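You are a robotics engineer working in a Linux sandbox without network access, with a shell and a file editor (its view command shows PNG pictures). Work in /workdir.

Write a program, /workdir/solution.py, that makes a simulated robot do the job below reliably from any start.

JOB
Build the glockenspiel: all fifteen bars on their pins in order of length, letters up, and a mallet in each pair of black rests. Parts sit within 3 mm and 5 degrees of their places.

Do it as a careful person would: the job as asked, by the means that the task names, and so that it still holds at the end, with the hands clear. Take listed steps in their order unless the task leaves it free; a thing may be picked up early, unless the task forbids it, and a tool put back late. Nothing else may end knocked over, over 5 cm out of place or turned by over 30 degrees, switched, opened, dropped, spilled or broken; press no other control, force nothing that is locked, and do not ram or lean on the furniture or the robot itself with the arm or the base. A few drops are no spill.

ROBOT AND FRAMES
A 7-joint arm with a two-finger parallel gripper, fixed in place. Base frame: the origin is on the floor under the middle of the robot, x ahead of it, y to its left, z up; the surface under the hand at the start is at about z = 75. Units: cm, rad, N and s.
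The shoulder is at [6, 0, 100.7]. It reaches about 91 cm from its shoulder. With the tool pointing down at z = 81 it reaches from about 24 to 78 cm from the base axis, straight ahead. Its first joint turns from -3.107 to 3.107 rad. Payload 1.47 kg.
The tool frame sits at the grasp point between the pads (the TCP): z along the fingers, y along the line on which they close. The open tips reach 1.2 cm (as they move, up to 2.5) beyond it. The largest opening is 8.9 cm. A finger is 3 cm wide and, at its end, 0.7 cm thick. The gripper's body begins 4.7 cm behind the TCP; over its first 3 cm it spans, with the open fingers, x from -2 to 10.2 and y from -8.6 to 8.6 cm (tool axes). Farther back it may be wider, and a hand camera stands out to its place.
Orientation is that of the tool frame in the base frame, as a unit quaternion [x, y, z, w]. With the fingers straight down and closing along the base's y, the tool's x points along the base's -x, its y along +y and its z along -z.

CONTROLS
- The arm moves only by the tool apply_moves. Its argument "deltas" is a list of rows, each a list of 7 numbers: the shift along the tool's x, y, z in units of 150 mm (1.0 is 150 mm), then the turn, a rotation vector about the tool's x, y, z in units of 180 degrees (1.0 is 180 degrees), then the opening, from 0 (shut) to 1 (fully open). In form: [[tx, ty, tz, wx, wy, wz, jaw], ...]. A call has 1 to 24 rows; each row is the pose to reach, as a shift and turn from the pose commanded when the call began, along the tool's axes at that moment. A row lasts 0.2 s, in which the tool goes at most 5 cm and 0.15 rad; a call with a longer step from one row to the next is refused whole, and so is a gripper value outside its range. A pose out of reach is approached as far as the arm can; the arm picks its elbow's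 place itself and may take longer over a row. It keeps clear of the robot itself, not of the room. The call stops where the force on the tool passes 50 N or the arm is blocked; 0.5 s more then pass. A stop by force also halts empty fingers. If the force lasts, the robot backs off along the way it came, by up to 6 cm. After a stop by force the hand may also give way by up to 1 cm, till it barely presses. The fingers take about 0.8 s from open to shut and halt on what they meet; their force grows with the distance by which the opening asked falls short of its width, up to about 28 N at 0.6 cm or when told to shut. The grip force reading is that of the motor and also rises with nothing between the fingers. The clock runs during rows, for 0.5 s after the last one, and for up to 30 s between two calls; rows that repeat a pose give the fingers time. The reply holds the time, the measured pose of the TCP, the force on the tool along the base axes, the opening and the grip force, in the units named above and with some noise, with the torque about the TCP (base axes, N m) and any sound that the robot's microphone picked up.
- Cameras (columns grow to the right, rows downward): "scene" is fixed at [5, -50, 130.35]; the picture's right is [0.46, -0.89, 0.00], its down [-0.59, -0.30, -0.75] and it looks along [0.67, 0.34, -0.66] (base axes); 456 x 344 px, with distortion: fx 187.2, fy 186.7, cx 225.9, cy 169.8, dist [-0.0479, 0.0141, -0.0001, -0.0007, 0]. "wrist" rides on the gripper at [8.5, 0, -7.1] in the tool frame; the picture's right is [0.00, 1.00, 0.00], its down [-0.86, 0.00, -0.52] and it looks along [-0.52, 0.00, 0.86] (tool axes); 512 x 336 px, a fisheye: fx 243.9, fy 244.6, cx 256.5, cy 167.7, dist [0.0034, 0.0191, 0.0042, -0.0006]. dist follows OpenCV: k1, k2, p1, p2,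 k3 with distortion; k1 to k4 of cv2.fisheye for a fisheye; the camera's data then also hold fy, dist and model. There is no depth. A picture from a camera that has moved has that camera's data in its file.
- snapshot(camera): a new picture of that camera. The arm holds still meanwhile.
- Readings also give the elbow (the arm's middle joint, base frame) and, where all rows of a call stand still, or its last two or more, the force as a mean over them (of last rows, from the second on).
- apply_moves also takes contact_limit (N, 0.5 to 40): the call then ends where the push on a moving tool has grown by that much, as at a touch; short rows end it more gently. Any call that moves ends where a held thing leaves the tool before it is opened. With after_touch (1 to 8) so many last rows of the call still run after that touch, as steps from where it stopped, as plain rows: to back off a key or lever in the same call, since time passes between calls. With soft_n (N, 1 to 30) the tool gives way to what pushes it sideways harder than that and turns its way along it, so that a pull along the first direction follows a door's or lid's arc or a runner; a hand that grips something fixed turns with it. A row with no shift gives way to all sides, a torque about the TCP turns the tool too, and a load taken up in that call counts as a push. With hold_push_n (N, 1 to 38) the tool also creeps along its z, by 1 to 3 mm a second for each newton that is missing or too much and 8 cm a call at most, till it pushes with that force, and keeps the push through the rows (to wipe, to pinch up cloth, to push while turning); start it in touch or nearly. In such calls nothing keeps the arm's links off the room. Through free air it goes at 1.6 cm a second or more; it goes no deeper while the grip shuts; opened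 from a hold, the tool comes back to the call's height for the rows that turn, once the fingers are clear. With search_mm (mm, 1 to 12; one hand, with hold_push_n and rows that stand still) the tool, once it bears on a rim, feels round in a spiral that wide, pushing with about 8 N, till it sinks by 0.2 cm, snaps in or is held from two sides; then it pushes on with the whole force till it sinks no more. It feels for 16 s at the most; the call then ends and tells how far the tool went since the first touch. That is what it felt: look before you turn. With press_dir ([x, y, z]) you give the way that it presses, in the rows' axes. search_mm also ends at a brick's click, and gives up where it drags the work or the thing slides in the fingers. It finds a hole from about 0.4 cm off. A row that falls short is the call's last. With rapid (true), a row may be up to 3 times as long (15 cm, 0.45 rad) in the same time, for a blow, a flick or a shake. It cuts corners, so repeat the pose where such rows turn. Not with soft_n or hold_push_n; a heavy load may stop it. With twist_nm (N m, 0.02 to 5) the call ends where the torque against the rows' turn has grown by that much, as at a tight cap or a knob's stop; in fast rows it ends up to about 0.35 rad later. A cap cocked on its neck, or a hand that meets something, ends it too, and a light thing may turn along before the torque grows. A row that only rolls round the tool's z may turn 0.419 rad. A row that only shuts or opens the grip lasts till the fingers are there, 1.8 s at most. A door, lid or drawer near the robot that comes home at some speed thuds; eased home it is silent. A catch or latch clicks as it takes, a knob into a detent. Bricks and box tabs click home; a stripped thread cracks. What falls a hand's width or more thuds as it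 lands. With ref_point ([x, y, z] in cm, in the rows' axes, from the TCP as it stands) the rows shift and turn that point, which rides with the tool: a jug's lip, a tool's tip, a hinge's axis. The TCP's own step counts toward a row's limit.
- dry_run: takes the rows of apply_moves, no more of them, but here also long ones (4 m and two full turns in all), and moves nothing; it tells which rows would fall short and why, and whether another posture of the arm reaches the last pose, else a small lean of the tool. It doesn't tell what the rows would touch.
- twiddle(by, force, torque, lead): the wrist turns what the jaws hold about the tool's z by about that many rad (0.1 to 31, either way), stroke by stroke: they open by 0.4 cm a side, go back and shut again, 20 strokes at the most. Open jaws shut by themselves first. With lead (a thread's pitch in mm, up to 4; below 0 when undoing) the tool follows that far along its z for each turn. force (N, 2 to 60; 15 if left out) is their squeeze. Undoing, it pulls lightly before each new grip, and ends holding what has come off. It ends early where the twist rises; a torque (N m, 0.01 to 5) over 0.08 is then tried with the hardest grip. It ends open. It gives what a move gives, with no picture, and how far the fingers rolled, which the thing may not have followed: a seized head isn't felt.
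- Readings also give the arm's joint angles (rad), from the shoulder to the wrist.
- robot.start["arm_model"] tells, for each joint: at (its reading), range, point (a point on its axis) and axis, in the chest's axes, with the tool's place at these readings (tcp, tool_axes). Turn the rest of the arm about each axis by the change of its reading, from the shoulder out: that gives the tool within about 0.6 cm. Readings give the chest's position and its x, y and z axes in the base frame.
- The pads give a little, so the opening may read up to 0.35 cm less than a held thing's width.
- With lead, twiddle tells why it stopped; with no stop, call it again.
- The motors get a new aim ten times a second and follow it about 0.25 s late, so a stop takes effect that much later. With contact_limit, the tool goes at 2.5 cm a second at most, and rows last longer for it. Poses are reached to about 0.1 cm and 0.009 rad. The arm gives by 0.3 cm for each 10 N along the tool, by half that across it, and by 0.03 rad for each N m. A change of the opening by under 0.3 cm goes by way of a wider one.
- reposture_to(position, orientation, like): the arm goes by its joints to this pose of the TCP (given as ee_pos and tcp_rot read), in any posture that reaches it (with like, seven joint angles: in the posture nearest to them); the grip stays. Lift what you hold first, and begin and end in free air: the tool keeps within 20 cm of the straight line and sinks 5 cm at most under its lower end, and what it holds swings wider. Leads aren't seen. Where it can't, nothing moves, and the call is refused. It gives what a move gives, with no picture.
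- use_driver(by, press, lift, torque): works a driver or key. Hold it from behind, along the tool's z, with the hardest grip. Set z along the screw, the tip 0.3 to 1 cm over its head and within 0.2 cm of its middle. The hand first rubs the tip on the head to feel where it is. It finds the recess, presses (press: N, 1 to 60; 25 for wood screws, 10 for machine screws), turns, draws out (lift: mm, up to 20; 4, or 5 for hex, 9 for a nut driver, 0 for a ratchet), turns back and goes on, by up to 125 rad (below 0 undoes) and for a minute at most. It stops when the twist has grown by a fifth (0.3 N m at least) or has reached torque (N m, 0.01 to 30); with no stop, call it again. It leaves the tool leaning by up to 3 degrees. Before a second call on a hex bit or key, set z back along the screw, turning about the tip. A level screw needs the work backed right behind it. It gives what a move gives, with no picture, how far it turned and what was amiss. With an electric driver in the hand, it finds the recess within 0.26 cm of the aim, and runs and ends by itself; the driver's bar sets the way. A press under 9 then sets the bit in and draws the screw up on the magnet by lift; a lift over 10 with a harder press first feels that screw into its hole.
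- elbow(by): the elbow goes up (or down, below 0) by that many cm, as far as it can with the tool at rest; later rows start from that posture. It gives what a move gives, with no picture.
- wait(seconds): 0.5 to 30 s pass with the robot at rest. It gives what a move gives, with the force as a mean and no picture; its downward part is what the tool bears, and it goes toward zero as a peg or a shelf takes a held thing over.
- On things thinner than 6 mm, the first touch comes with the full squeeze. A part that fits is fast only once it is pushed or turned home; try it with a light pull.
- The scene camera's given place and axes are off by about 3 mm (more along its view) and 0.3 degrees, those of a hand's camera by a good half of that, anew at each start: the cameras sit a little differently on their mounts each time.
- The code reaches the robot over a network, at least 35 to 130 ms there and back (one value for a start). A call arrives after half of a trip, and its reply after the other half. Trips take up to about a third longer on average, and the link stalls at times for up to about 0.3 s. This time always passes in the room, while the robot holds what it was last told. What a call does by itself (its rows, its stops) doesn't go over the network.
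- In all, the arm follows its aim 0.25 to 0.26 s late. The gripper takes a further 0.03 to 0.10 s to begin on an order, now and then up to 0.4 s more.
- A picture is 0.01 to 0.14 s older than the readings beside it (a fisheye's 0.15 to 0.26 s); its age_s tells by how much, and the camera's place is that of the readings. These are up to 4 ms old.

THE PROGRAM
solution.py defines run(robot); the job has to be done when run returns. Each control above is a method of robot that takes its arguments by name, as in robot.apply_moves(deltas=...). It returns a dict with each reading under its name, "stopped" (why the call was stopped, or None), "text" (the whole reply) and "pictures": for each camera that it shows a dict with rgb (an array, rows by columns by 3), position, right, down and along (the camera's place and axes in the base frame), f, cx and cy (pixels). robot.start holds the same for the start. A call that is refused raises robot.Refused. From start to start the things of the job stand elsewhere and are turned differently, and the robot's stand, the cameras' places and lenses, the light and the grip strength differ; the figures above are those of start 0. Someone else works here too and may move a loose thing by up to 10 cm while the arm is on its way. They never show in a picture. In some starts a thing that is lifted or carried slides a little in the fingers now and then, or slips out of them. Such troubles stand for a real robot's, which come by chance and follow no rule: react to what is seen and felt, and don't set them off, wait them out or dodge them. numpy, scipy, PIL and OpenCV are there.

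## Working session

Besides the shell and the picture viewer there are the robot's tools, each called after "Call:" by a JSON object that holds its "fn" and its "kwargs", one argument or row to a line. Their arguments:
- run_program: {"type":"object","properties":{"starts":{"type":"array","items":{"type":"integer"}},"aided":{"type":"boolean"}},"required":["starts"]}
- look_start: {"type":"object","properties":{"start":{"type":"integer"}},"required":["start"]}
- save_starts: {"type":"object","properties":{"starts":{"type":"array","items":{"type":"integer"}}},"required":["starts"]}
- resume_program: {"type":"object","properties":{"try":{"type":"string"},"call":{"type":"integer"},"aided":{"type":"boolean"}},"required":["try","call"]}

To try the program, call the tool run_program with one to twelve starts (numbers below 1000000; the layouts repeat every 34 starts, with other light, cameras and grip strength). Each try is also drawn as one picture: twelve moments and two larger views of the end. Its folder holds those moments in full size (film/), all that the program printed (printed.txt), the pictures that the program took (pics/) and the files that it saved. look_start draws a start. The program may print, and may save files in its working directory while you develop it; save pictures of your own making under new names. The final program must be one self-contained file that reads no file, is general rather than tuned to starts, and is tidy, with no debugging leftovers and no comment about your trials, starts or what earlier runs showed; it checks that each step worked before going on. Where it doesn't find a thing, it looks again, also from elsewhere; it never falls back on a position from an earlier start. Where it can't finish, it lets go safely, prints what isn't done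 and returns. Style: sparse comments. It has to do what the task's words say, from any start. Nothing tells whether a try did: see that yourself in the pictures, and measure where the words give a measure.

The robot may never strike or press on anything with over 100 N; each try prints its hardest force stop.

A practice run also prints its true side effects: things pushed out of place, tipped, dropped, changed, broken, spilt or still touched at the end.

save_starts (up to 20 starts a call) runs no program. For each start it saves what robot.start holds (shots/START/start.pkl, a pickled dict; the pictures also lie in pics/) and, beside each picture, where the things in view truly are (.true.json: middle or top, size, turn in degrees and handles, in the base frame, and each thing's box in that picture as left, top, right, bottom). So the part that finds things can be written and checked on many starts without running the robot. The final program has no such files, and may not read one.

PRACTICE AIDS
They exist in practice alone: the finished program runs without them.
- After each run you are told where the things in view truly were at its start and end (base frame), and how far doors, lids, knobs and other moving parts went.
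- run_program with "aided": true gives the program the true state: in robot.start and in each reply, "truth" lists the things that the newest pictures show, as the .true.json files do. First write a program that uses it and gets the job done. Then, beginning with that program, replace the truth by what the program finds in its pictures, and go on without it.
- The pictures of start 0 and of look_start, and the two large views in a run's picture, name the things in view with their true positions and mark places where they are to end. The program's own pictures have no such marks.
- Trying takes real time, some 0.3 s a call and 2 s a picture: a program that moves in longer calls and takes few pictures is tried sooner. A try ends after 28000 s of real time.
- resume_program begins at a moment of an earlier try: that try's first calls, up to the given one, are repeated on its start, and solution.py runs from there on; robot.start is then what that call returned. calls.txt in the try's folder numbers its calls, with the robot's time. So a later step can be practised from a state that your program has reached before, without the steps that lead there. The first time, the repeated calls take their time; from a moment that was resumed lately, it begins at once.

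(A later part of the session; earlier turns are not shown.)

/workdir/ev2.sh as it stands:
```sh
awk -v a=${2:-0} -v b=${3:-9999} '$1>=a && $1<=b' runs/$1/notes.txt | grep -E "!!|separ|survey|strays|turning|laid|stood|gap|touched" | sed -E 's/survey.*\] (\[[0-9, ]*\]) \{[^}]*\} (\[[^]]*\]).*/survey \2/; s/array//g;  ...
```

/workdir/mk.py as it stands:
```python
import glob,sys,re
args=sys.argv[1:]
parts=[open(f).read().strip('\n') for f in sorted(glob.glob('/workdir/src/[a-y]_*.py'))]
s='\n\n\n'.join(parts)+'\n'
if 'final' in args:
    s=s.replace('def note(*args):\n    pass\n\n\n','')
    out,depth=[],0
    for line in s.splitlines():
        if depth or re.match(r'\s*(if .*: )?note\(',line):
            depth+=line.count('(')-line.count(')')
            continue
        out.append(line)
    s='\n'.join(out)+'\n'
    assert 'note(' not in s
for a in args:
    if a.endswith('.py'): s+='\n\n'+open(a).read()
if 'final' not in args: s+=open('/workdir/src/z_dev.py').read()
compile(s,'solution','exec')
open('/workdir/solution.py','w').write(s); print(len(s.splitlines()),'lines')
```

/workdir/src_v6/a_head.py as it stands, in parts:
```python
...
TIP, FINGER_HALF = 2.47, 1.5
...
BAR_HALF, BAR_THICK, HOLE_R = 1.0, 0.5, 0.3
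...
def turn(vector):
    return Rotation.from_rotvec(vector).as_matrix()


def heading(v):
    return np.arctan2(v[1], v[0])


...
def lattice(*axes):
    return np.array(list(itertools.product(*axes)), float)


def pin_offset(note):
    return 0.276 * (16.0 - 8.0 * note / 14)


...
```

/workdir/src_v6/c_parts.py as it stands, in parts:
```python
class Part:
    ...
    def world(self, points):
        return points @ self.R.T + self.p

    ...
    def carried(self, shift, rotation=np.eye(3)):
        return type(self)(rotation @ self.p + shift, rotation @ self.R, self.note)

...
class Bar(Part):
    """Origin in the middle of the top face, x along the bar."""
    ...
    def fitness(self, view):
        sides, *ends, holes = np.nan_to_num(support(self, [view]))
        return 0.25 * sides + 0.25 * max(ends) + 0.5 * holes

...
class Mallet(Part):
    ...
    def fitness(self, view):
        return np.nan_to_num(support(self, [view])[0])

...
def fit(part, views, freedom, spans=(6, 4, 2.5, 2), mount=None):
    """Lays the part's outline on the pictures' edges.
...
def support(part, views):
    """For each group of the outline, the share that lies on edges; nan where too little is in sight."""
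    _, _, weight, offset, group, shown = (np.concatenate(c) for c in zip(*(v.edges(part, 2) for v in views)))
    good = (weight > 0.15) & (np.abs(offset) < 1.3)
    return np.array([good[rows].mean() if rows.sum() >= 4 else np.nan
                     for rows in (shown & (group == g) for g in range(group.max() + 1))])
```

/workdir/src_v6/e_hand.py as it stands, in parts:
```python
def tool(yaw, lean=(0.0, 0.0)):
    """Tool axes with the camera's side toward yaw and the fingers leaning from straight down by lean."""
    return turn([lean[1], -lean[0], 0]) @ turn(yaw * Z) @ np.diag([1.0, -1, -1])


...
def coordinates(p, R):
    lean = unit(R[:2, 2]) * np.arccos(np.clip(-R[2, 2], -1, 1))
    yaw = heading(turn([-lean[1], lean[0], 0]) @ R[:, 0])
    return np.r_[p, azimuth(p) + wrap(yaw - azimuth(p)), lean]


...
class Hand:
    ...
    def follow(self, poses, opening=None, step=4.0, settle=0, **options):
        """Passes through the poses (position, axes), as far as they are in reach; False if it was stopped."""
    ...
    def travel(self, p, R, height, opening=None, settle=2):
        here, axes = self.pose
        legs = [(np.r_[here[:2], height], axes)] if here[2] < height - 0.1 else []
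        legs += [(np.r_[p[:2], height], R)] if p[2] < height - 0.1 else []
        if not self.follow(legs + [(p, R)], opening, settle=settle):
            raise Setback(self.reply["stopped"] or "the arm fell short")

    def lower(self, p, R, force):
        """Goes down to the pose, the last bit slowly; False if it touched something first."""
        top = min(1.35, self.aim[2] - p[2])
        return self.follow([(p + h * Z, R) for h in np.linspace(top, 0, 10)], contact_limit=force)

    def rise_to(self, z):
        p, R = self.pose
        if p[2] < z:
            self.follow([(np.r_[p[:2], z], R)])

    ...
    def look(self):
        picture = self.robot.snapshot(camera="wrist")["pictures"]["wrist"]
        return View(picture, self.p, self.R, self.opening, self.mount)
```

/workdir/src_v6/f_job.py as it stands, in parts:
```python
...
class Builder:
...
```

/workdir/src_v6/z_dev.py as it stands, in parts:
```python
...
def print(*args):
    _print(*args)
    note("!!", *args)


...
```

Call:
{"fn": "run_program", "kwargs": {
  "starts": [7,9,12,15,20,26]
}}

```text
start 7: the program ran to its end; ended at 967 s after 624 calls; force stops 0; side effects: none; picture: runs/042_start7/film.png
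truly, at the start (base frame, cm): glockenspiel frame middle [35.8, 28.0, 78.5], turned -90.0 degrees; chime bar middle [34.1, 3.0, 77.2], turned -93.0 degrees; chime bar middle [34.1, 63.2, 77.2], turned -88.0 degrees; chime bar middle [34.1, -12.3, 77.2], turned -90.0 degrees; chime bar middle [34.1, 53.0, 77.2], turned -92.0 degrees; chime bar middle [34.1, -2.1, 77.2], turned -87.0 degrees; chime bar middle [34.1, 68.3, 77.2], turned -89.0 degrees; chime bar middle [34.1, -7.2, 77.2], turned -91.0 degrees; chime bar middle [34.1, 58.1, 77.2], turned -93.0 degrees; chime bar middle [48.6, -7.2, 77.2], turned -88.0 degrees; chime bar middle [48.6, 68.3, 77.2], turned -90.0 degrees; chime bar middle [48.6, -2.1, 77.2], turned -92.0 degrees; chime bar middle [48.6, 53.0, 77.2], turned -87.0 degrees; chime bar middle [48.6, -12.3, 77.2], turned -89.0 degrees; chime bar middle [48.6, 63.2, 77.2], turned -91.0 degrees; chime bar middle [48.6, 3.0, 77.2], turned -93.0 degrees
truly, at the end (base frame, cm): glockenspiel frame middle [35.8, 28.0, 78.5], turned -90.0 degrees; chime bar middle [36.3, 45.1, 79.8], turned -90.0 degrees; chime bar middle [36.3, 42.7, 79.8], turned -90.0 degrees; chime bar middle [36.4, 40.2, 79.8], turned -90.0 degrees; chime bar middle [36.4, 37.8, 79.8], turned -90.0 degrees; chime bar middle [36.3, 35.3, 79.8], turned -90.0 degrees; chime bar middle [36.4, 32.8, 79.8], turned -90.0 degrees; chime bar middle [36.3, 30.5, 79.8], turned -90.0 degrees; chime bar middle [36.3, 28.0, 79.8], turned -90.0 degrees; chime bar middle [36.3, 25.6, 79.8], turned -90.0 degrees; chime bar middle [36.4, 23.1, 79.8], turned -89.0 degrees; chime bar middle [36.3, 20.7, 79.8], turned -90.0 degrees; chime bar middle [36.4, 18.2, 79.8], turned -90.0 degrees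; chime bar middle [36.3, 15.7, 79.8], turned -90.0 degrees; chime bar middle [36.3, 13.3, 79.8], turned -90.0 degrees; chime bar middle [36.2, 10.9, 79.8], turned -90.0 degrees
Setback: dropped
Setback: dropped
Setback: dropped
Setback: the grip missed
Setback: dropped
Setback: dropped
Not in place: a mallet

start 9: the program ran to its end; ended at 1722 s after 1072 calls; force stops 0; side effects: none; picture: runs/042_start9/film.png
truly, at the start (base frame, cm): glockenspiel frame middle [34.5, 15.8, 78.5], turned 93.0 degrees; chime bar middle [34.1, -7.0, 77.2], turned -93.0 degrees; chime bar middle [34.1, 53.2, 77.2], turned -88.0 degrees; chime bar middle [34.1, -22.3, 77.2], turned -90.0 degrees; chime bar middle [34.1, 43.0, 77.2], turned -92.0 degrees; chime bar middle [34.1, -12.1, 77.2], turned -87.0 degrees; chime bar middle [34.1, 58.3, 77.2], turned -89.0 degrees; chime bar middle [34.1, -17.2, 77.2], turned -91.0 degrees; chime bar middle [34.1, 48.1, 77.2], turned -93.0 degrees; chime bar middle [48.6, -17.2, 77.2], turned -88.0 degrees; chime bar middle [48.6, 58.3, 77.2], turned -90.0 degrees; chime bar middle [48.6, -12.1, 77.2], turned -92.0 degrees; chime bar middle [48.6, 43.0, 77.2], turned -87.0 degrees; chime bar middle [48.6, -22.3, 77.2], turned -89.0 degrees; chime bar middle [48.6, 53.2, 77.2], turned -91.0 degrees; chime bar middle [48.6, -7.0, 77.2], turned -93.0 degrees
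truly, at the end (base frame, cm): glockenspiel frame middle [34.0, 15.2, 78.5], turned 95.0 degrees; chime bar middle [35.1, -1.9, 79.8], turned 95.0 degrees; chime bar middle [34.8, 0.5, 79.8], turned 95.0 degrees; chime bar middle [34.7, 2.9, 79.8], turned 96.0 degrees; chime bar middle [33.3, 26.2, 79.1], turned -174.0 degrees; chime bar middle [34.2, 7.8, 79.8], turned 95.0 degrees; chime bar middle [33.9, 10.2, 79.8], turned 96.0 degrees; chime bar middle [33.7, 12.7, 79.8], turned 95.0 degrees; chime bar middle [33.6, 15.2, 79.8], turned 95.0 degrees; chime bar middle [33.3, 17.6, 79.8], turned 95.0 degrees; chime bar middle [33.1, 20.0, 79.8], turned 95.0 degrees; chime bar middle [32.8, 22.5, 79.8], turned 96.0 degrees; chime bar middle [32.7, 24.9, 79.8], turned 95.0 degrees; chime bar middle [39.6, 5.2, 80.3], turned 9.0 degrees; chime bar middle [32.3, 29.8, 80.5], turned 95.0 degrees; chime bar middle [32.0, 32.3, 79.8], turned 95.0 degrees
Setback: dropped
Setback: a bar cannot be gripped
Setback: a bar cannot be gripped
Setback: a bar cannot be gripped
Setback: a bar cannot be gripped
Setback: stopped in row 11: the held thing left the tool; the commanded pose is now the measured one
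Setback: a bar cannot be gripped
Setback: dropped
Setback: a bar cannot be gripped
Setback: a bar is not down on its pins
Setback: a bar cannot be gripped
Setback: a bar cannot be gripped
Setback: the grip missed
Setback: dropped
Setback: a bar cannot be gripped
Setback: a bar cannot be gripped
Setback: the grip missed
Setback: dropped
Setback: a bar cannot be gripped
Setback: the grip missed
Setback: a bar cannot be gripped
Setback: a stray bar is stuck
Setback: a bar cannot be gripped
Setback: the grip missed
Setback: the grip missed
Setback: the grip missed
Setback: dropped
Setback: a bar cannot be gripped
Setback: a bar cannot be gripped
Setback: the grip missed
Setback: the grip missed
Setback: the grip missed
Setback: a bar cannot be gripped
Setback: the grip missed
Not in place: the 13.8 cm bar F, the 8.7 cm bar A, the 8.2 cm bar B

start 12: the program ran to its end; ended at 1402 s after 870 calls; force stops 1, the hardest at 50 N; side effects: none; picture: runs/042_start12/film.png
truly, at the start (base frame, cm): glockenspiel frame middle [40.8, 18.0, 78.5], turned -90.0 degrees; chime bar middle [39.1, -7.0, 77.2], turned -93.0 degrees; chime bar middle [39.1, 53.2, 77.2], turned -88.0 degrees; chime bar middle [39.1, -22.3, 77.2], turned -90.0 degrees; chime bar middle [39.1, 43.0, 77.2], turned -92.0 degrees; chime bar middle [39.1, -12.1, 77.2], turned -87.0 degrees; chime bar middle [39.1, 58.3, 77.2], turned -89.0 degrees; chime bar middle [39.1, -17.2, 77.2], turned -91.0 degrees; chime bar middle [39.1, 48.1, 77.2], turned -93.0 degrees; chime bar middle [53.6, -17.2, 77.2], turned -88.0 degrees; chime bar middle [53.6, 58.3, 77.2], turned -90.0 degrees; chime bar middle [53.6, -12.1, 77.2], turned -92.0 degrees; chime bar middle [53.6, 43.0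, 77.2], turned -87.0 degrees; chime bar middle [53.6, -22.3, 77.2], turned -89.0 degrees; chime bar middle [53.6, 53.2, 77.2], turned -91.0 degrees; chime bar middle [53.6, -7.0, 77.2], turned -93.0 degrees
truly, at the end (base frame, cm): glockenspiel frame middle [41.7, 18.1, 78.5], turned -87.0 degrees; chime bar middle [41.3, 35.3, 79.8], turned -87.0 degrees; chime bar middle [41.5, 32.8, 79.8], turned -86.0 degrees; chime bar middle [41.7, 30.3, 79.8], turned -87.0 degrees; chime bar middle [41.7, 28.0, 79.8], turned -87.0 degrees; chime bar middle [41.9, 25.4, 79.8], turned -87.0 degrees; chime bar middle [42.0, 23.0, 79.8], turned -88.0 degrees; chime bar middle [42.1, 20.6, 79.8], turned -87.0 degrees; chime bar middle [42.2, 18.1, 79.8], turned -87.0 degrees; chime bar middle [42.4, 15.7, 79.8], turned -88.0 degrees; chime bar middle [42.5, 13.3, 79.8], turned -86.0 degrees; chime bar middle [42.5, 10.8, 79.8], turned -88.0 degrees; chime bar middle [42.7, 8.4, 79.8], turned -87.0 degrees; chime bar middle [42.8, 6.0, 79.8], turned -87.0 degrees; chime bar middle [42.9, 3.5, 79.8], turned -89.0 degrees; chime bar middle [43.1, 1.1, 79.8], turned -88.0 degrees
Setback: dropped
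Setback: dropped
Setback: a bar is not where it was
Setback: a bar is not where it was
Setback: dropped
Setback: the grip missed
Setback: dropped
Setback: the grip missed
Setback: dropped
The glockenspiel is built.

start 15: the program ran to its end; ended at 986 s after 621 calls; force stops 0; side effects: none; picture: runs/042_start15/film.png
truly, at the start (base frame, cm): glockenspiel frame middle [35.8, 28.0, 78.5], turned -90.0 degrees; chime bar middle [34.1, 3.0, 77.2], turned -93.0 degrees; chime bar middle [34.1, 63.2, 77.2], turned -88.0 degrees; chime bar middle [34.1, -12.3, 77.2], turned -90.0 degrees; chime bar middle [34.1, 53.0, 77.2], turned -92.0 degrees; chime bar middle [34.1, -2.1, 77.2], turned -87.0 degrees; chime bar middle [34.1, 68.3, 77.2], turned -89.0 degrees; chime bar middle [34.1, -7.2, 77.2], turned -91.0 degrees; chime bar middle [34.1, 58.1, 77.2], turned -93.0 degrees; chime bar middle [48.6, -7.2, 77.2], turned -88.0 degrees; chime bar middle [48.6, 68.3, 77.2], turned -90.0 degrees; chime bar middle [48.6, -2.1, 77.2], turned -92.0 degrees; chime bar middle [48.6, 53.0, 77.2], turned -87.0 degrees; chime bar middle [48.6, -12.3, 77.2], turned -89.0 degrees; chime bar middle [48.6, 63.2, 77.2], turned -91.0 degrees; chime bar middle [48.6, 3.0, 77.2], turned -93.0 degrees
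truly, at the end (base frame, cm): glockenspiel frame middle [35.8, 28.0, 78.5], turned -90.0 degrees; chime bar middle [36.3, 45.1, 79.8], turned -90.0 degrees; chime bar middle [36.3, 42.7, 79.8], turned -90.0 degrees; chime bar middle [36.3, 40.2, 79.8], turned -90.0 degrees; chime bar middle [36.4, 37.7, 79.8], turned -90.0 degrees; chime bar middle [36.3, 35.3, 79.8], turned -90.0 degrees; chime bar middle [36.4, 32.9, 79.8], turned -90.0 degrees; chime bar middle [36.4, 30.4, 79.8], turned -90.0 degrees; chime bar middle [36.3, 28.0, 79.8], turned -90.0 degrees; chime bar middle [36.4, 25.6, 79.8], turned -90.0 degrees; chime bar middle [36.3, 23.1, 79.8], turned -89.0 degrees; chime bar middle [36.3, 20.7, 79.8], turned -89.0 degrees; chime bar middle [36.4, 18.2, 79.8], turned -90.0 degrees; chime bar middle [36.4, 15.7, 79.8], turned -90.0 degrees; chime bar middle [36.3, 13.3, 79.8], turned -90.0 degrees; chime bar middle [36.4, 10.9, 79.8], turned -90.0 degrees
Setback: dropped
Setback: dropped
Setback: dropped
Setback: dropped
Setback: dropped
The glockenspiel is built.

start 20: the program ran to its end; ended at 836 s after 534 calls; force stops 0; side effects: none; picture: runs/042_start20/film.png
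truly, at the start (base frame, cm): glockenspiel frame middle [35.8, 23.0, 78.5], turned -90.0 degrees; chime bar middle [34.1, -2.0, 77.2], turned -93.0 degrees; chime bar middle [34.1, 58.2, 77.2], turned -88.0 degrees; chime bar middle [34.1, -17.3, 77.2], turned -90.0 degrees; chime bar middle [34.1, 48.0, 77.2], turned -92.0 degrees; chime bar middle [34.1, -7.1, 77.2], turned -87.0 degrees; chime bar middle [34.1, 63.3, 77.2], turned -89.0 degrees; chime bar middle [34.1, -12.2, 77.2], turned -91.0 degrees; chime bar middle [34.1, 53.1, 77.2], turned -93.0 degrees; chime bar middle [48.6, -12.2, 77.2], turned -88.0 degrees; chime bar middle [48.6, 63.3, 77.2], turned -90.0 degrees; chime bar middle [48.6, -7.1, 77.2], turned -92.0 degrees; chime bar middle [48.6, 48.0, 77.2], turned -87.0 degrees; chime bar middle [48.6, -17.3, 77.2], turned -89.0 degrees; chime bar middle [48.6, 58.2, 77.2], turned -91.0 degrees; chime bar middle [48.6, -2.0, 77.2], turned -93.0 degrees
truly, at the end (base frame, cm): glockenspiel frame middle [35.8, 23.0, 78.5], turned -90.0 degrees; chime bar middle [36.3, 40.2, 79.8], turned -90.0 degrees; chime bar middle [36.3, 37.7, 79.8], turned -89.0 degrees; chime bar middle [36.4, 35.3, 79.8], turned -90.0 degrees; chime bar middle [36.3, 32.7, 79.8], turned -90.0 degrees; chime bar middle [36.3, 30.3, 79.8], turned -90.0 degrees; chime bar middle [36.4, 27.9, 79.8], turned -90.0 degrees; chime bar middle [36.3, 25.4, 79.8], turned -90.0 degrees; chime bar middle [36.3, 22.9, 79.8], turned -90.0 degrees; chime bar middle [36.3, 20.6, 79.8], turned -90.0 degrees; chime bar middle [36.4, 18.1, 79.8], turned -90.0 degrees; chime bar middle [36.4, 15.6, 79.8], turned -90.0 degrees; chime bar middle [36.3, 13.2, 79.8], turned -90.0 degrees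; chime bar middle [36.4, 10.8, 79.8], turned -90.0 degrees; chime bar middle [36.3, 8.3, 79.8], turned -91.0 degrees; chime bar middle [36.3, 5.9, 79.8], turned -90.0 degrees
Setback: dropped
Setback: dropped
Setback: dropped
Setback: dropped
Setback: dropped
The glockenspiel is built.

start 26: the program ran to its end; ended at 1412 s after 960 calls; force stops 0; side effects: none; picture: runs/042_start26/film.png
truly, at the start (base frame, cm): glockenspiel frame middle [35.8, 28.0, 78.5], turned -90.0 degrees; chime bar middle [34.1, 3.0, 77.2], turned -93.0 degrees; chime bar middle [34.1, 63.2, 77.2], turned -88.0 degrees; chime bar middle [34.1, -12.3, 77.2], turned -90.0 degrees; chime bar middle [34.1, 53.0, 77.2], turned -92.0 degrees; chime bar middle [34.1, -2.1, 77.2], turned -87.0 degrees; chime bar middle [34.1, 68.3, 77.2], turned -89.0 degrees; chime bar middle [34.1, -7.2, 77.2], turned -91.0 degrees; chime bar middle [34.1, 58.1, 77.2], turned -93.0 degrees; chime bar middle [48.6, -7.2, 77.2], turned -88.0 degrees; chime bar middle [48.6, 68.3, 77.2], turned -90.0 degrees; chime bar middle [48.6, -2.1, 77.2], turned -92.0 degrees; chime bar middle [48.6, 53.0, 77.2], turned -87.0 degrees; chime bar middle [48.6, -12.3, 77.2], turned -89.0 degrees; chime bar middle [48.6, 63.2, 77.2], turned -91.0 degrees; chime bar middle [48.6, 3.0, 77.2], turned -93.0 degrees
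truly, at the end (base frame, cm): glockenspiel frame middle [35.8, 28.0, 78.5], turned -90.0 degrees; chime bar middle [36.3, 45.1, 79.8], turned -90.0 degrees; chime bar middle [36.3, 42.6, 79.8], turned -90.0 degrees; chime bar middle [36.3, 40.2, 79.8], turned -90.0 degrees; chime bar middle [36.4, 37.8, 79.8], turned -91.0 degrees; chime bar middle [36.3, 35.3, 79.8], turned -90.0 degrees; chime bar middle [36.3, 32.9, 79.8], turned -89.0 degrees; chime bar middle [36.2, 30.4, 79.8], turned -91.0 degrees; chime bar middle [36.2, 28.0, 79.8], turned -91.0 degrees; chime bar middle [36.3, 25.5, 79.8], turned -91.0 degrees; chime bar middle [36.3, 23.1, 79.8], turned -90.0 degrees; chime bar middle [36.4, 20.6, 79.8], turned -90.0 degrees; chime bar middle [47.2, 34.2, 76.0], turned 0.0 degrees; chime bar middle [36.3, 15.7, 79.8], turned -90.0 degrees; chime bar middle [36.3, 13.2, 79.8], turned -91.0 degrees; chime bar middle [36.2, 10.9, 79.8], turned -90.0 degrees
Setback: dropped
Setback: a bar cannot be gripped
Setback: a bar cannot be gripped
Setback: dropped
Setback: a bar cannot be gripped
Setback: dropped
Setback: a bar cannot be gripped
Setback: a bar cannot be gripped
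Setback: a bar cannot be gripped
Setback: a bar cannot be gripped
Setback: a bar cannot be gripped
Setback: a bar cannot be gripped
Setback: a bar cannot be gripped
Setback: a bar cannot be gripped
Setback: dropped
Setback: dropped
Setback: a bar cannot be gripped
Setback: a bar cannot be gripped
Setback: a bar cannot be gripped
Setback: a bar cannot be gripped
Setback: a bar cannot be gripped
Setback: a bar cannot be gripped
Setback: the grip missed
Setback: a bar cannot be gripped
Setback: a bar cannot be gripped
Setback: a bar cannot be gripped
Setback: a bar cannot be gripped
Setback: a bar cannot be gripped
Setback: a bar cannot be gripped
Setback: a bar cannot be gripped
Setback: a bar cannot be gripped
Setback: a bar cannot be gripped
Not in place: the 9.2 cm bar G
```

```bash
cd /workdir && grep -n "50 N\|passed\|blocked" runs/042_start12/notes.txt | head -5 | cut -c1-250; grep -n -i "force" runs/042_start12/calls.txt | grep -vi "changed by" | head -5 | cut -c1-250;  ./ev2.sh 042_start12 0 9999 100 | tr ';' '\n' | grep -vE "^ *[0-9]+ (t-?[0-9])" | tr '\n' ';' | cut -c1-3500
```

```text
328: 442   shoved [ -8.64 -21.1    2.55] stopped in row 10: the force on the tool passed its limit at 50 N (the readings are from after the stop); the commanded pose is now the measured one
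 30 survey [-0.0 3.0 10.8 13.8 7.0 3.9 9.8 1.0 5.8 12.9 7.9 5.0 1.9 8.9 11.9]; 47 DROP 3.0 2 9 [-0.0 9.7 9.2]; 48 dropped; 66 survey [ 2.9 13.7 10.8 6.9 3.9 9.8 1.1 5.8 12.8 7.8 4.9 1.8 8.9 11.8]; 116 DROP 4.0 5 15 [-0.3 -0.2 9.8]; 117 dropped; 135 survey [ 4.0 9.8 6.0 0.9 7.9 12.8 1.9 4.9 11.9 8.9]; 137 a bar is not where it was; 153 survey [ 3.9 9.8 5.9 0.9 12.8 7.8 4.9 1.9 8.9 11.8]; 155 a bar is not where it was; 171 strays [(([ -2.5, -21.8, 1.0]), 13.2, ([0., 0., 1.])), (([ -2.6, -21.7, 0.8]), 13.5, ([ 0.0, -0; 171 survey [ 9.9 5.8 0.9 7.9 12.9 4.9 1.9 11.9 9.0]; 207 survey [ 9.7 0.9 5.9 12.8 7.8 4.9 1.9 8.9 11.8 4.0]; 236 DROP 6.0 3 15 [ -1.0 -12.4 9.7]; 237 dropped; 255 survey [ 5.8 12.8 7.9 5.0 1.9 11.8 8.8 3.8]; 338 turning [ -2.7 -20.5 0.6] [ -2.6 -30.1 1.8] 0; 364 survey [3.8]; 370 turning [ -2.7 -20.5 0.6] [ -2.9 -30.1 1.8] 0; 396 strays [(([ -2.8, -20.6, 1.1]), 13.2, ([0., 0., 1.])), (([ -2.7, -20.5, 0.5]), 13.0, ([-0. , 0.; 396 survey []; 428 survey [3.8]; 434 turning [ -2.7 -20.5 0.5] [ -3.6 -30.1 1.8] 0; 460 survey [3.9]; 466 turning [ -0.5 -20.5 0.6] [ -3.6 -30.1 1.8] 0; 497 survey [3.9]; 503 turning [ -0.5 -20.5 0.6] [ -3.6 -30.1 1.8] 0; 534 strays [(([ -0.9 , -20.5, 1.3]), 13.4, ([-0.0, 0. , 1. ])), (([ -0.9, -20.6, 0.5]), 13.1, ([-0.; 534 survey []; 539 the grip missed; 557 survey [3.7]; 563 turning [ -0.9 -20.5 0.6] [ -4.1 -30.1 1.8] 0; 594 survey [3.9]; 608 DROP m0 4 11 [-7.6 -4.8 9.3 ]; 609 dropped; 627 survey [3.9]; 640 the grip missed; 656 survey [3.9]; 700 DROP m1 5 8 [ 7.4 -11.1 9.2]; 701 dropped; 722 survey [3.9]; 728 turning [ -1.3 -20.6 0.6] [ -4.6 -30.1 1.8] 0; 754 survey [3.9]; 760 turning [ 5.9 -20.5 0.6] [ -4.6 -30.1 1.8] 3.3; 768 laid [ 0.0 0.0 -0.0] 1.9; 787 survey [3.9]; 793 turning [ -4.6 -30.0 1.8] [ -4.6 -30.1 1.8] 0; 800 stood [ 0.0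 0.0 -0.0] STOP; 801 gap 3.8 True None [-0.2, 0.4, 0.0, 1.9, -0.1, 1.4, 2.9]; 801 laid over [-1.5 -0.0 3.5] 1.9; 821 strays [(([ -4.8, -30.2 , 1.6]), 13.4, ([-0.0, 0. , 1. ])), (([ -4.7, -30.0, 1.7]), 13.2, ([ 0.; 821 survey []; 828 laid [-0.0 -0.0 -0.0] 2.0; 844 survey [3.9]; 870 survey []; 870 The glockenspiel is built.;;
```

```bash
cd /workdir && awk '($1>=336 && $1<=346) || ($1>=430 && $1<=470) || ($1>=724 && $1<=760)' runs/042_start12/notes.txt | grep -E "behind|shoved|touched|survey|inspect|turning" | cut -c1-130 | head -40; python show.py 042_start12:338,434,466 042_start26:950 042_start9:1060 042_start7:600 2>&1 | tail -1; sed -n '/class Frame/,/^def /p' src/c_parts.py | head -70
```

```text
 336   inspect [38.88 -2.48 76.32] [ 0.01 -0.02  0.04] 4.00 [1. 1. 1. 1.]
 338   inspect [38.92 -2.46 76.36] [ 0.04 -0.01  0.09] 4.08 [1.   1.   1.   0.95]
 338   turning [ -2.71 -20.55   0.64] [ -2.62 -30.14   1.89] 0
 341   behind [ -2.68 -24.03   2.58] 0.20
 342   shoved [ -2.68 -22.7    2.55] None
 345   behind [-11.25 -21.07   2.57] 0.20
 346   shoved [-10.7  -21.07   2.57] stopped in row 4: the force on the tool changed by as much as was asked; the commanded pose n
 430   inspect [39.78 -2.44 76.39] [ 0.05 -0.03  0.04] 4.09 [1.   1.   1.   0.96]
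 432   inspect [39.72 -2.45 76.3 ] [-0.01 -0.03 -0.04] 3.99 [0.94 1.   1.   1.  ]
 434   inspect [39.7  -2.44 76.3 ] [-0.03 -0.03 -0.04] 3.97 [0.92 1.   1.   0.92]
 434   turning [ -2.74 -20.57   0.58] [ -3.64 -30.15   1.89] 0
 437   behind [ -2.7  -24.07   2.55] 0.18
 438   shoved [ -2.74 -22.68   2.58] None
 441   behind [-11.28 -21.08   2.58] 0.18
 442   shoved [ -8.64 -21.1    2.55] stopped in row 10: the force on the tool passed its limit at 50 N (the readings are from afte
 460 survey [41.84 18.18 75.72] [0.91 0.97] [0, 1, 2, 3, 5, 6, 7, 8, 9, 10, 11, 12, 13, 14] {} [3.99] [(array([54.31, 28.17, 77.43
 462   inspect [41.93 -2.36 76.42] [0.03 0.01 0.03] 4.13 [1.   1.   1.   0.96]
 464   inspect [41.88 -2.37 76.33] [-0.02  0.01 -0.07] 4.00 [0.8 1.  1.  1. ]
 466   inspect [41.87 -2.37 76.33] [-0.02  0.01 -0.07] 3.99 [0.87 1.   1.   0.98]
 466   turning [ -0.54 -20.54   0.61] [ -3.6  -30.13   1.89] 0
 469   behind [ -0.59 -24.09   3.75] 0.25
 724   inspect [41.95 -2.41 76.42] [ 0.05 -0.02  0.09] 4.13 [1. 1. 1. 1.]
 726   inspect [41.93 -2.41 76.39] [ 0.03 -0.02  0.06] 4.10 [1. 1. 1. 1.]
 728   inspect [41.92 -2.41 76.38] [ 0.01 -0.02  0.06] 4.05 [1.   1.   1.   0.93]
 728   turning [ -1.32 -20.62   0.66] [ -4.62 -30.1    1.89] 0
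 731   behind [ -1.35 -24.06   3.73] 0.18
 734   behind [ -9.83 -21.14   2.55] 0.18
 736   shoved [ -2.49 -21.12   2.55] stopped in row 5: the force on the tool changed by as much as was asked; the commanded pose n
 754 survey [42.24 18.26 75.72] [0.91 0.75] [0, 1, 2, 3, 5, 6, 7, 8, 9, 10, 11, 12, 13, 14] {-1: 1, 1: -1} [3.96] []
 756   inspect [49.21 -1.95 76.44] [0.07 0.01 0.18] 4.14 [1.   1.   1.   0.96]
 758   inspect [49.2  -1.95 76.42] [0.06 0.01 0.16] 4.13 [0.85 1.   1.   1.  ]
 760   inspect [49.18 -1.97 76.38] [ 0.04 -0.01  0.11] 4.09 [0.9  1.   1.   0.97]
 760   turning [  5.94 -20.55   0.65] [ -4.63 -30.11   1.89] 3.31
class Frame(Part):
    """Origin under the middle of the pins, y toward the long bars, x away from the letters."""

    PINS = np.array([[side * pin_offset(n), (7 - n) * PIN_PITCH, PIN_TOP - PIN_R]
                     for n in NOTES for side in (-1, 1)])
    RESTS = lattice((-REST_X, REST_X), REST_Y, (0,))

    def seat(self, note):
        return Bar(self.world(np.array([0, (7 - note) * PIN_PITCH, FELT + BAR_THICK])), self.R, note)

    def cradle(self, side, way):
        head = np.array([side * REST_X, np.mean(REST_Y) + way * HEAD_TO_MIDDLE, REST_FLOOR + SHAFT_R])
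        return Mallet(self.world(head), self.R @ turn(way * np.pi / 2 * Z))

    def relief(self):
        board = lattice(np.linspace(-10, 9, 20), np.linspace(-19.5, 19.5, 40), (BOARD,))
        rails = [(side * pin_offset(note) + edge, (7 - note) * PIN_PITCH, FELT)
                 for note, side, edge in lattice(np.linspace(-0.7, 14.7, 45), (-1, 1), (-0.5, 0.5))]
        corners = lattice((-1, 1), (-1, 1), (1,)) * np.r_[REST_HALF, REST_TOP]
        rests = [rest + corner for rest in self.RESTS for corner in corners]
        return self.world(np.vstack([board, rails, self.PINS + PIN_R * Z, rests]))

    def contrast(self, view):
        return [-view.light] * 2

    def outline(self, eye):
        sight = unit(self.PINS - eye)
        aside = unit(np.cross(sight, Z))
        above = np.cross(aside, sight)
        near = np.linalg.norm(self.PINS - eye, axis=1) < 2.2 * eye[2]
        groups = []
        for side, drop in itertools.product((-1, 1), (0.15, 0.55)):
            groups.append((0, self.PINS + side * PIN_R * aside - drop * Z, Z, side * aside, near))
        for angle in (-0.7, 0, 0.7):
            outward = np.cos(angle) * above + np.sin(angle) * aside
            groups.append((0, self.PINS + PIN_R * outward, np.cross(sight, outward), outward, near))
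        posts = np.repeat(self.RESTS, 5, axis=0) + np.tile(np.linspace(2.4, REST_TOP - 0.3, 5), 4)[:, None] * Z
        for corner in lattice((-1, 1), (-1, 1), (0,)):
            points = posts + corner * np.r_[REST_HALF, 0]
            facing = ((eye - points) * corner > 0).sum(axis=1)
            near = np.linalg.norm(points - eye, axis=1) < 2.2 * eye[2]
            groups.append((1, points, Z, corner, near & (facing == 1)))
        return self.join(*groups)


class Mallet(Part):
    """Origin in the middle of the head, x from the handle toward the head."""

    def hull(self, margin=0.0):
        reach = HEAD_R + margin
        return self.world(lattice(np.linspace(-SHAFT_LENGTH, reach, 12), (-reach, reach), (-SHAFT_R, SHAFT_R)))

    def contrast(self, view):
        return [view.blush, view.straw]

    def fitness(self, view):
        return np.nan_to_num(support(self, [view])[0])

    def outline(self, eye):
        sight = unit(-eye)
        aside = unit(np.cross(X, sight))
        ahead = np.cross(sight, aside)
        angles = np.linspace(-2.3, 2.3, 20)[:, None]
        outward = np.cos(angles) * ahead + np.sin(angles) * aside
        shaft = np.linspace(-SHAFT_LENGTH + 0.5, -1.5, 30)[:, None] * X
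        return self.join((0, HEAD_R * outward, np.cross(sight, outward), outward, True),
                         (1, shaft + SHAFT_R * aside, X, aside, True),
                         (1, shaft - SHAFT_R * aside, X, -aside, True))
```

View /workdir/v/o.png

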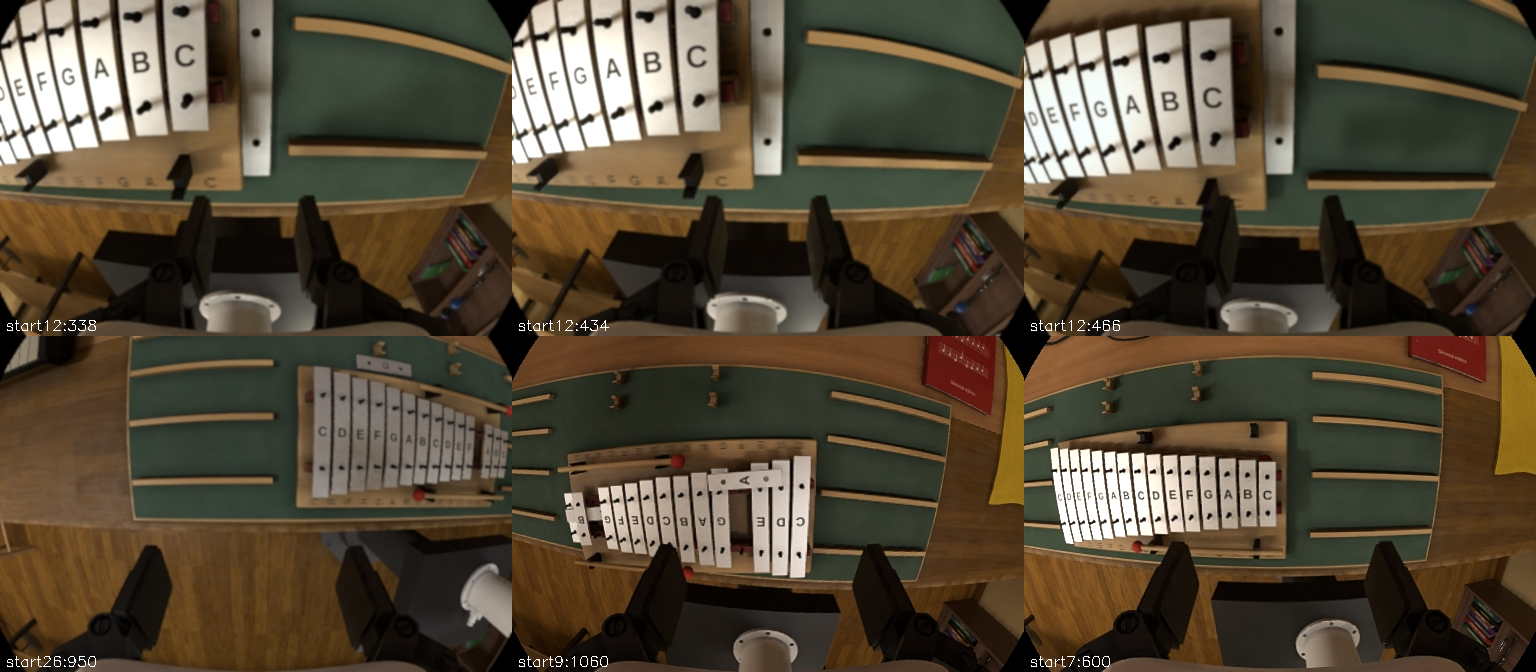

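```bash
cd /workdir && cat src/z_dev.py | head -50; cat x7.py; cat > x12.py <<'EOF'
def _try(robot):
    b = Builder(robot)
    h = b.hand
    bar = Bar([38.9, -2.46, 76.33], turn(0 * Z), 4)
    R = tool(0)
    def see():
        nonlocal bar
        h.travel(bar.p + 8 * Z, R, 86, opening=4.4)
        v = h.look()
        bar = fit(bar, [v], [1, 1, 0, 0, 0, 0.1, 0], (20, 14, 8, 4, 2.5, 2))
        print("bar", bar.p.round(2), round(heading(bar.R[:, 0]), 3), support(bar, [v]).round(2))
    see()
    for force, d in ((3, -0.6), (6, -0.6), (12, 0.6), (3, 0.5)):
        p = bar.p + TIP * Z - 0.15 * Y
        h.travel(p + 3 * Z, R, 86, opening=0.1)
        t = h.lower(p - 0.4 * Z, R, 2)
        p0 = h.p
        h.follow([h.pose, h.pose], hold_push_n=force)
        f0 = h.reply["force"]
        h.follow([(h.aim[:3] + d * Y, R)], step=0.15, hold_push_n=force)
        print("drag", force, d, t, (p0 - p).round(2), (h.p - p0).round(2), f0, h.reply["force"], h.reply["stopped"])
        h.aim = coordinates(h.p, h.R)
        h.rise_to(84)
        see()


run = _try
EOF
python mk.py x12.py
```

```text
import pickle as _pickle, traceback as _tb


class _Recorder:
    def __init__(self, robot):
        self._r, self.start, self.Refused, self.log = robot, robot.start, robot.Refused, []
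        self._keep("start", {}, robot.start)

    def _keep(self, name, kw, reply):
        reply = dict(reply)
        reply["pictures"] = {c: {**p, "rgb": cv2.imencode(".png", np.asarray(p["rgb"]))[1]}
                             for c, p in reply.get("pictures", {}).items()}
        self.log.append((name, kw, reply))

    def __getattr__(self, name):
        def call(**kw):
            reply = getattr(self._r, name)(**kw)
            self._keep(name, kw, reply)
            return reply
        return call


_run = run
_print = print


def print(*args):
    _print(*args)
    note("!!", *args)


_NOTES = []
np.set_printoptions(precision=2, suppress=True, linewidth=250, legacy="1.25")


def note(*args):
    text = " ".join(f"{a:.2f}" if isinstance(a, (float, np.floating)) else str(a) for a in args)
    _NOTES.append(f"{len(_REC.log) - 1:4d} {text}")


def run(robot):
    rec = _Recorder(robot)
    globals()["_REC"] = rec
    try:
        _run(rec)
    finally:
        open("notes.txt", "w").write("\n".join(_NOTES) + "\n")
        _pickle.dump(rec.log, open("log.pkl", "wb"))
def _known_frame(self):
    x = 46.3 if self.hand.p[0] > 45 else 36.3
    self.frame = Frame((x, 18.0, 75.83), np.eye(3))
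    self.hand.mind_elbow()
    self.calibrate()
    self.located = True
    self.homes = {n: Bar(self.frame.world(np.array([-2.2, y, 1.7])), self.frame.R, n) for n, y in ((0, -25), (3, 25))}


Builder.locate_frame = _known_frame
1464 lines
```

Call:
{"fn": "resume_program", "kwargs": {
  "try": "042_start12",
  "call": 338
}}

```text
start 12: the program ran to its end; ended at 605 s after 30 calls; force stops 0; side effects: none; picture: runs/043_start12/film.png
truly, at the start (base frame, cm): glockenspiel frame middle [40.8, 18.0, 78.5], turned -90.0 degrees; chime bar middle [39.1, -7.0, 77.2], turned -93.0 degrees; chime bar middle [39.1, 53.2, 77.2], turned -88.0 degrees; chime bar middle [39.1, -22.3, 77.2], turned -90.0 degrees; chime bar middle [39.1, 43.0, 77.2], turned -92.0 degrees; chime bar middle [39.1, -12.1, 77.2], turned -87.0 degrees; chime bar middle [39.1, 58.3, 77.2], turned -89.0 degrees; chime bar middle [39.1, -17.2, 77.2], turned -91.0 degrees; chime bar middle [39.1, 48.1, 77.2], turned -93.0 degrees; chime bar middle [53.6, -17.2, 77.2], turned -88.0 degrees; chime bar middle [53.6, 58.3, 77.2], turned -90.0 degrees; chime bar middle [53.6, -12.1, 77.2], turned -92.0 degrees; chime bar middle [53.6, 43.0, 77.2], turned -87.0 degrees; chime bar middle [53.6, -22.3, 77.2], turned -89.0 degrees; chime bar middle [53.6, 53.2, 77.2], turned -91.0 degrees; chime bar middle [53.6, -7.0, 77.2], turned -93.0 degrees
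truly, at the end (base frame, cm): glockenspiel frame middle [40.8, 18.4, 78.5], turned -90.0 degrees; chime bar middle [41.3, 35.6, 79.8], turned -90.0 degrees; chime bar middle [41.3, 33.1, 79.8], turned -90.0 degrees; chime bar middle [41.4, 30.6, 79.8], turned -90.0 degrees; chime bar middle [41.3, 28.2, 79.8], turned -90.0 degrees; chime bar middle [38.9, -2.5, 76.0], turned 90.0 degrees; chime bar middle [41.3, 23.3, 79.8], turned -90.0 degrees; chime bar middle [41.3, 20.9, 79.8], turned -90.0 degrees; chime bar middle [41.2, 18.5, 79.8], turned -90.0 degrees; chime bar middle [41.4, 16.0, 79.8], turned -90.0 degrees; chime bar middle [41.3, 13.6, 79.8], turned -90.0 degrees; chime bar middle [41.3, 11.1, 79.8], turned -90.0 degrees; chime bar middle [41.2, 8.7, 79.8], turned -90.0 degrees; chime bar middle [41.3, 6.2, 79.8], turned -90.0 degrees; chime bar middle [41.2, 3.8, 79.8], turned -90.0 degrees; chime bar middle [41.3, 1.3, 79.8], turned -90.0 degrees
bar [38.75 -2.36 76.33] 0.005 [1. 1. 1. 1.]
drag 3 -0.6 False [-0.05  0.02  0.18] [ 0.   -0.6  -0.11] [-1.8, 0.4, 5.3] [-0.6, -0.6, -0.4] None
bar [38.76 -2.33 76.33] 0.005 [1. 1. 1. 1.]
drag 6 -0.6 False [-0.   -0.01  0.19] [ 0.07 -0.56  0.  ] [-3.1, -0.5, 7.8] [-2.1, 2.8, 4.8] None
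bar [38.77 -2.35 76.33] 0.005 [1. 1. 1. 1.]
drag 12 0.6 False [-0.08 -0.01  0.18] [0.08 0.3  0.  ] [-8.3, 0.7, 18.1] [-3.4, -7.7, 8.9] None
bar [38.77 -2.32 76.33] 0.005 [1. 1. 1. 1.]
drag 3 0.5 False [-0.04  0.25  0.19] [ 0.02  0.21 -0.01] [-1.7, -0.9, 4.6] [-0.8, -8.5, 2.3] None
bar [38.75 -2.33 76.33] 0.004 [1. 1. 1. 1.]
```

```bash
cd /workdir && cat > x12.py <<'EOF'
def _try(robot):
    b = Builder(robot)
    h = b.hand
    bar = Bar([38.9, -2.46, 76.33], turn(0 * Z), 4)
    R0 = tool(0)
    def see():
        nonlocal bar
        h.travel(bar.p + 8 * Z, R0, 86, opening=4.4)
        v = h.look()
        bar = fit(bar, [v], [1, 1, 0, 0, 0, 0.2, 0], (30, 20, 14, 8, 4, 2.5, 2))
        print("bar", bar.p.round(2), round(heading(bar.R[:, 0]), 3), support(bar, [v]).round(2))
    see()
    for end, along, across, force, d in ((1, 0.5, 0.3, 0, 1.0), (-1, 0.5, 0.3, 2, 1.0), (1, 0.6, 0.4, 0, 0.6)):
        hole = bar.world(end * pin_offset(4) * X)
        R = tool(0, (along, -across))
        vertex = max(lattice((-1.5, 1.5), (-0.8, 0.8), (TIP,)), key=lambda c: -(R @ c)[2])
        p = hole - R @ vertex
        h.travel(p + 3 * Z, R, 86, opening=0.1)
        t = h.lower(p - 0.5 * Z, R, 2)
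        p0, f0 = h.p, h.reply["force"]
        if force:
            h.follow([(h.aim[:3] - d * Y, R)], step=0.15, hold_push_n=force)
        else:
            h.follow([(h.aim[:3] - d * Y, R)], step=0.15, contact_limit=8)
        print("drag", vertex, t, (p0 - p).round(2), (h.p - p0).round(2), f0, h.reply["force"], h.reply["stopped"])
        h.aim = coordinates(h.p, h.R)
        h.rise_to(84)
        see()


run = _try
EOF
python mk.py x12.py
```

```text
1468 lines
```

Call:
{"fn": "resume_program", "kwargs": {
  "try": "042_start12",
  "call": 338
}}

```text
start 12: the program ran to its end; ended at 597 s after 20 calls; force stops 0; side effects: none; picture: runs/044_start12/film.png
truly, at the start (base frame, cm): glockenspiel frame middle [40.8, 18.0, 78.5], turned -90.0 degrees; chime bar middle [39.1, -7.0, 77.2], turned -93.0 degrees; chime bar middle [39.1, 53.2, 77.2], turned -88.0 degrees; chime bar middle [39.1, -22.3, 77.2], turned -90.0 degrees; chime bar middle [39.1, 43.0, 77.2], turned -92.0 degrees; chime bar middle [39.1, -12.1, 77.2], turned -87.0 degrees; chime bar middle [39.1, 58.3, 77.2], turned -89.0 degrees; chime bar middle [39.1, -17.2, 77.2], turned -91.0 degrees; chime bar middle [39.1, 48.1, 77.2], turned -93.0 degrees; chime bar middle [53.6, -17.2, 77.2], turned -88.0 degrees; chime bar middle [53.6, 58.3, 77.2], turned -90.0 degrees; chime bar middle [53.6, -12.1, 77.2], turned -92.0 degrees; chime bar middle [53.6, 43.0, 77.2], turned -87.0 degrees; chime bar middle [53.6, -22.3, 77.2], turned -89.0 degrees; chime bar middle [53.6, 53.2, 77.2], turned -91.0 degrees; chime bar middle [53.6, -7.0, 77.2], turned -93.0 degrees
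truly, at the end (base frame, cm): glockenspiel frame middle [41.0, 18.0, 78.5], turned -90.0 degrees; chime bar middle [41.3, 35.2, 79.8], turned -90.0 degrees; chime bar middle [41.3, 32.8, 79.8], turned -89.0 degrees; chime bar middle [41.4, 30.2, 79.8], turned -90.0 degrees; chime bar middle [41.4, 27.8, 79.8], turned -90.0 degrees; chime bar middle [38.9, -2.8, 76.0], turned 92.0 degrees; chime bar middle [41.5, 22.9, 79.8], turned -89.0 degrees; chime bar middle [41.4, 20.5, 79.8], turned -90.0 degrees; chime bar middle [41.4, 18.0, 79.8], turned -90.0 degrees; chime bar middle [41.6, 15.6, 79.8], turned -90.0 degrees; chime bar middle [41.6, 13.1, 79.8], turned -89.0 degrees; chime bar middle [41.6, 10.6, 79.8], turned -90.0 degrees; chime bar middle [41.5, 8.3, 79.8], turned -90.0 degrees; chime bar middle [41.6, 5.8, 79.8], turned -90.0 degrees; chime bar middle [41.6, 3.3, 79.8], turned -90.0 degrees; chime bar middle [41.7, 0.9, 79.8], turned -90.0 degrees
bar [38.75 -2.33 76.33] 0.005 [1. 1. 1. 1.]
drag [-1.5  -0.8   2.47] False [-0.05 -0.07  0.06] [-0.04 -0.86 -0.01] [-1.1, -0.6, 1.2] [-0.1, -0.4, -0.1] None
bar [38.78 -2.34 76.33] 0.005 [1. 1. 1. 1.]
drag [-1.5  -0.8   2.47] False [-0.01  0.   -0.02] [ 0.06 -0.99 -0.05] [-0.1, 0.1, 0.8] [-0.9, 2.5, 3.7] None
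bar [38.76 -2.56 76.33] 0.038 [1. 1. 1. 1.]
drag [-1.5  -0.8   2.47] False [ 0.12 -0.08  0.79] [-0.09 -0.61  0.06] [1.4, -0.6, 0.3] [-0.4, 0.3, 0.4] None
bar [38.76 -2.57 76.33] 0.04 [1. 1. 1. 1.]
```

```bash
cd /workdir && cat > x12.py <<'EOF'
def _try(robot):
    b = Builder(robot)
    h = b.hand
    bar = Bar([38.9, -2.46, 76.33], turn(0 * Z), 4)
    R0 = tool(0)
    def see():
        nonlocal bar
        h.travel(bar.p + 8 * Z, R0, 86, opening=4.4)
        v = h.look()
        cands = [fit(bar.carried(dx * X + dy * Y), [v], [1, 1, 0, 0, 0, 0.2, 0], (20, 14, 8, 4, 2.5, 2)) for dx in (-2, 0, 2) for dy in (0, -0.7)]
        bar = max(cands, key=lambda c: c.fitness(v))
        print("bar", bar.p.round(2), round(heading(bar.R[:, 0]), 3), support(bar, [v]).round(2))
    see()
    for end, ahead, out in ((-1, 2.0, 1.5), (1, 2.0, 1.5), (-1, 2.0, -2.0)):
        way, away = -end * bar.R[:, 0], -bar.R[:, 1]
        R = tool(heading(bar.R[:, 0]))
        p = bar.p - (bar.half + FINGER_HALF + 0.4) * way + 0.3 * away + (TIP - BAR_THICK + 0.07) * Z
        h.travel(p + 3 * Z, R, 86, opening=0.1)
        t = h.lower(p, R, 3)
        p0 = h.p
        path = [(p + 0.3 * way + 0.02 * Z, R), (p + (0.3 + ahead) * way + out * away + 0.2 * Z, R)]
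        h.follow(path, step=0.3, contact_limit=6)
        print("swing", t, (p0 - p).round(2), (h.p - p0).round(2), h.reply["force"], h.reply["stopped"])
        h.follow([(h.aim[:3] - 0.3 * way, R)])
        h.rise_to(84)
        see()


run = _try
EOF
python mk.py x12.py
```

```text
1466 lines
```

Call:
{"fn": "resume_program", "kwargs": {
  "try": "042_start12",
  "call": 338
}}

```text
start 12: the program ran to its end; ended at 597 s after 23 calls; force stops 0; side effects: none; picture: runs/045_start12/film.png
truly, at the start (base frame, cm): glockenspiel frame middle [40.8, 18.0, 78.5], turned -90.0 degrees; chime bar middle [39.1, -7.0, 77.2], turned -93.0 degrees; chime bar middle [39.1, 53.2, 77.2], turned -88.0 degrees; chime bar middle [39.1, -22.3, 77.2], turned -90.0 degrees; chime bar middle [39.1, 43.0, 77.2], turned -92.0 degrees; chime bar middle [39.1, -12.1, 77.2], turned -87.0 degrees; chime bar middle [39.1, 58.3, 77.2], turned -89.0 degrees; chime bar middle [39.1, -17.2, 77.2], turned -91.0 degrees; chime bar middle [39.1, 48.1, 77.2], turned -93.0 degrees; chime bar middle [53.6, -17.2, 77.2], turned -88.0 degrees; chime bar middle [53.6, 58.3, 77.2], turned -90.0 degrees; chime bar middle [53.6, -12.1, 77.2], turned -92.0 degrees; chime bar middle [53.6, 43.0, 77.2], turned -87.0 degrees; chime bar middle [53.6, -22.3, 77.2], turned -89.0 degrees; chime bar middle [53.6, 53.2, 77.2], turned -91.0 degrees; chime bar middle [53.6, -7.0, 77.2], turned -93.0 degrees
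truly, at the end (base frame, cm): glockenspiel frame middle [41.0, 18.0, 78.5], turned -89.0 degrees; chime bar middle [41.3, 35.2, 79.8], turned -89.0 degrees; chime bar middle [41.3, 32.8, 79.8], turned -89.0 degrees; chime bar middle [41.4, 30.2, 79.8], turned -90.0 degrees; chime bar middle [41.4, 27.8, 79.8], turned -89.0 degrees; chime bar middle [39.5, -2.6, 76.0], turned 91.0 degrees; chime bar middle [41.5, 22.9, 79.8], turned -89.0 degrees; chime bar middle [41.4, 20.5, 79.8], turned -90.0 degrees; chime bar middle [41.4, 18.0, 79.8], turned -90.0 degrees; chime bar middle [41.6, 15.6, 79.8], turned -90.0 degrees; chime bar middle [41.6, 13.1, 79.8], turned -88.0 degrees; chime bar middle [41.6, 10.6, 79.8], turned -90.0 degrees; chime bar middle [41.5, 8.3, 79.8], turned -90.0 degrees; chime bar middle [41.6, 5.8, 79.8], turned -90.0 degrees; chime bar middle [41.6, 3.3, 79.8], turned -90.0 degrees; chime bar middle [41.7, 0.9, 79.8], turned -91.0 degrees
bar [38.75 -2.33 76.33] 0.005 [1. 1. 1. 1.]
swing True [-0.06  0.07  0.03] [ 0.67 -0.38  0.03] [-1.0, 0.3, -0.5] stopped in row 7: the force on the tool changed by as much as was asked; the commanded pose now lies on the row's line, as far along as the tool got
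bar [39.39 -2.37 76.33] 0.018 [1.   1.   1.   0.88]
swing False [0.04 0.   0.63] [-0.08 -0.02 -0.01] [-0.5, 0.4, 0.7] stopped in row 4: the force on the tool changed by as much as was asked; the commanded pose now lies on the row's line, as far along as the tool got
bar [39.39 -2.39 76.33] 0.019 [1.   1.   1.   0.92]
swing False [ 0.04 -0.05  0.31] [0.02 0.   0.03] [0.7, -0.1, -0.4] stopped in row 3: the force on the tool changed by as much as was asked; the commanded pose now lies on the row's line, as far along as the tool got
bar [39.39 -2.35 76.33] 0.018 [1.   1.   1.   0.92]
```

```bash
cd /workdir && cat > x12.py <<'EOF'
def _try(robot):
    b = Builder(robot)
    h = b.hand
    R = tool(0)
    for y, z, n in ((-3.1, 0.7, 8), (-3.1, 0.07, 12)):
        p = np.array([38.9 - 6.53 - 2.0, y, 75.8 + TIP + z])
        h.travel(p + 4 * Z, R, 86, opening=0.1)
        print("down", h.lower(p, R, 3), (h.p - p).round(2))
        for k in range(1, n):
            h.follow([(p + 0.25 * k * X * (3 if z > 0.5 else 1), R)], settle=2)
            print((h.p - p).round(2), h.reply["force"], h.reply["torque"])
            if np.linalg.norm(h.reply["force"]) > 12:
                break
        h.follow([(h.aim[:3] - 0.4 * X, R)])
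        h.rise_to(84)


run = _try
EOF
python mk.py x12.py
```

```text
1455 lines
```

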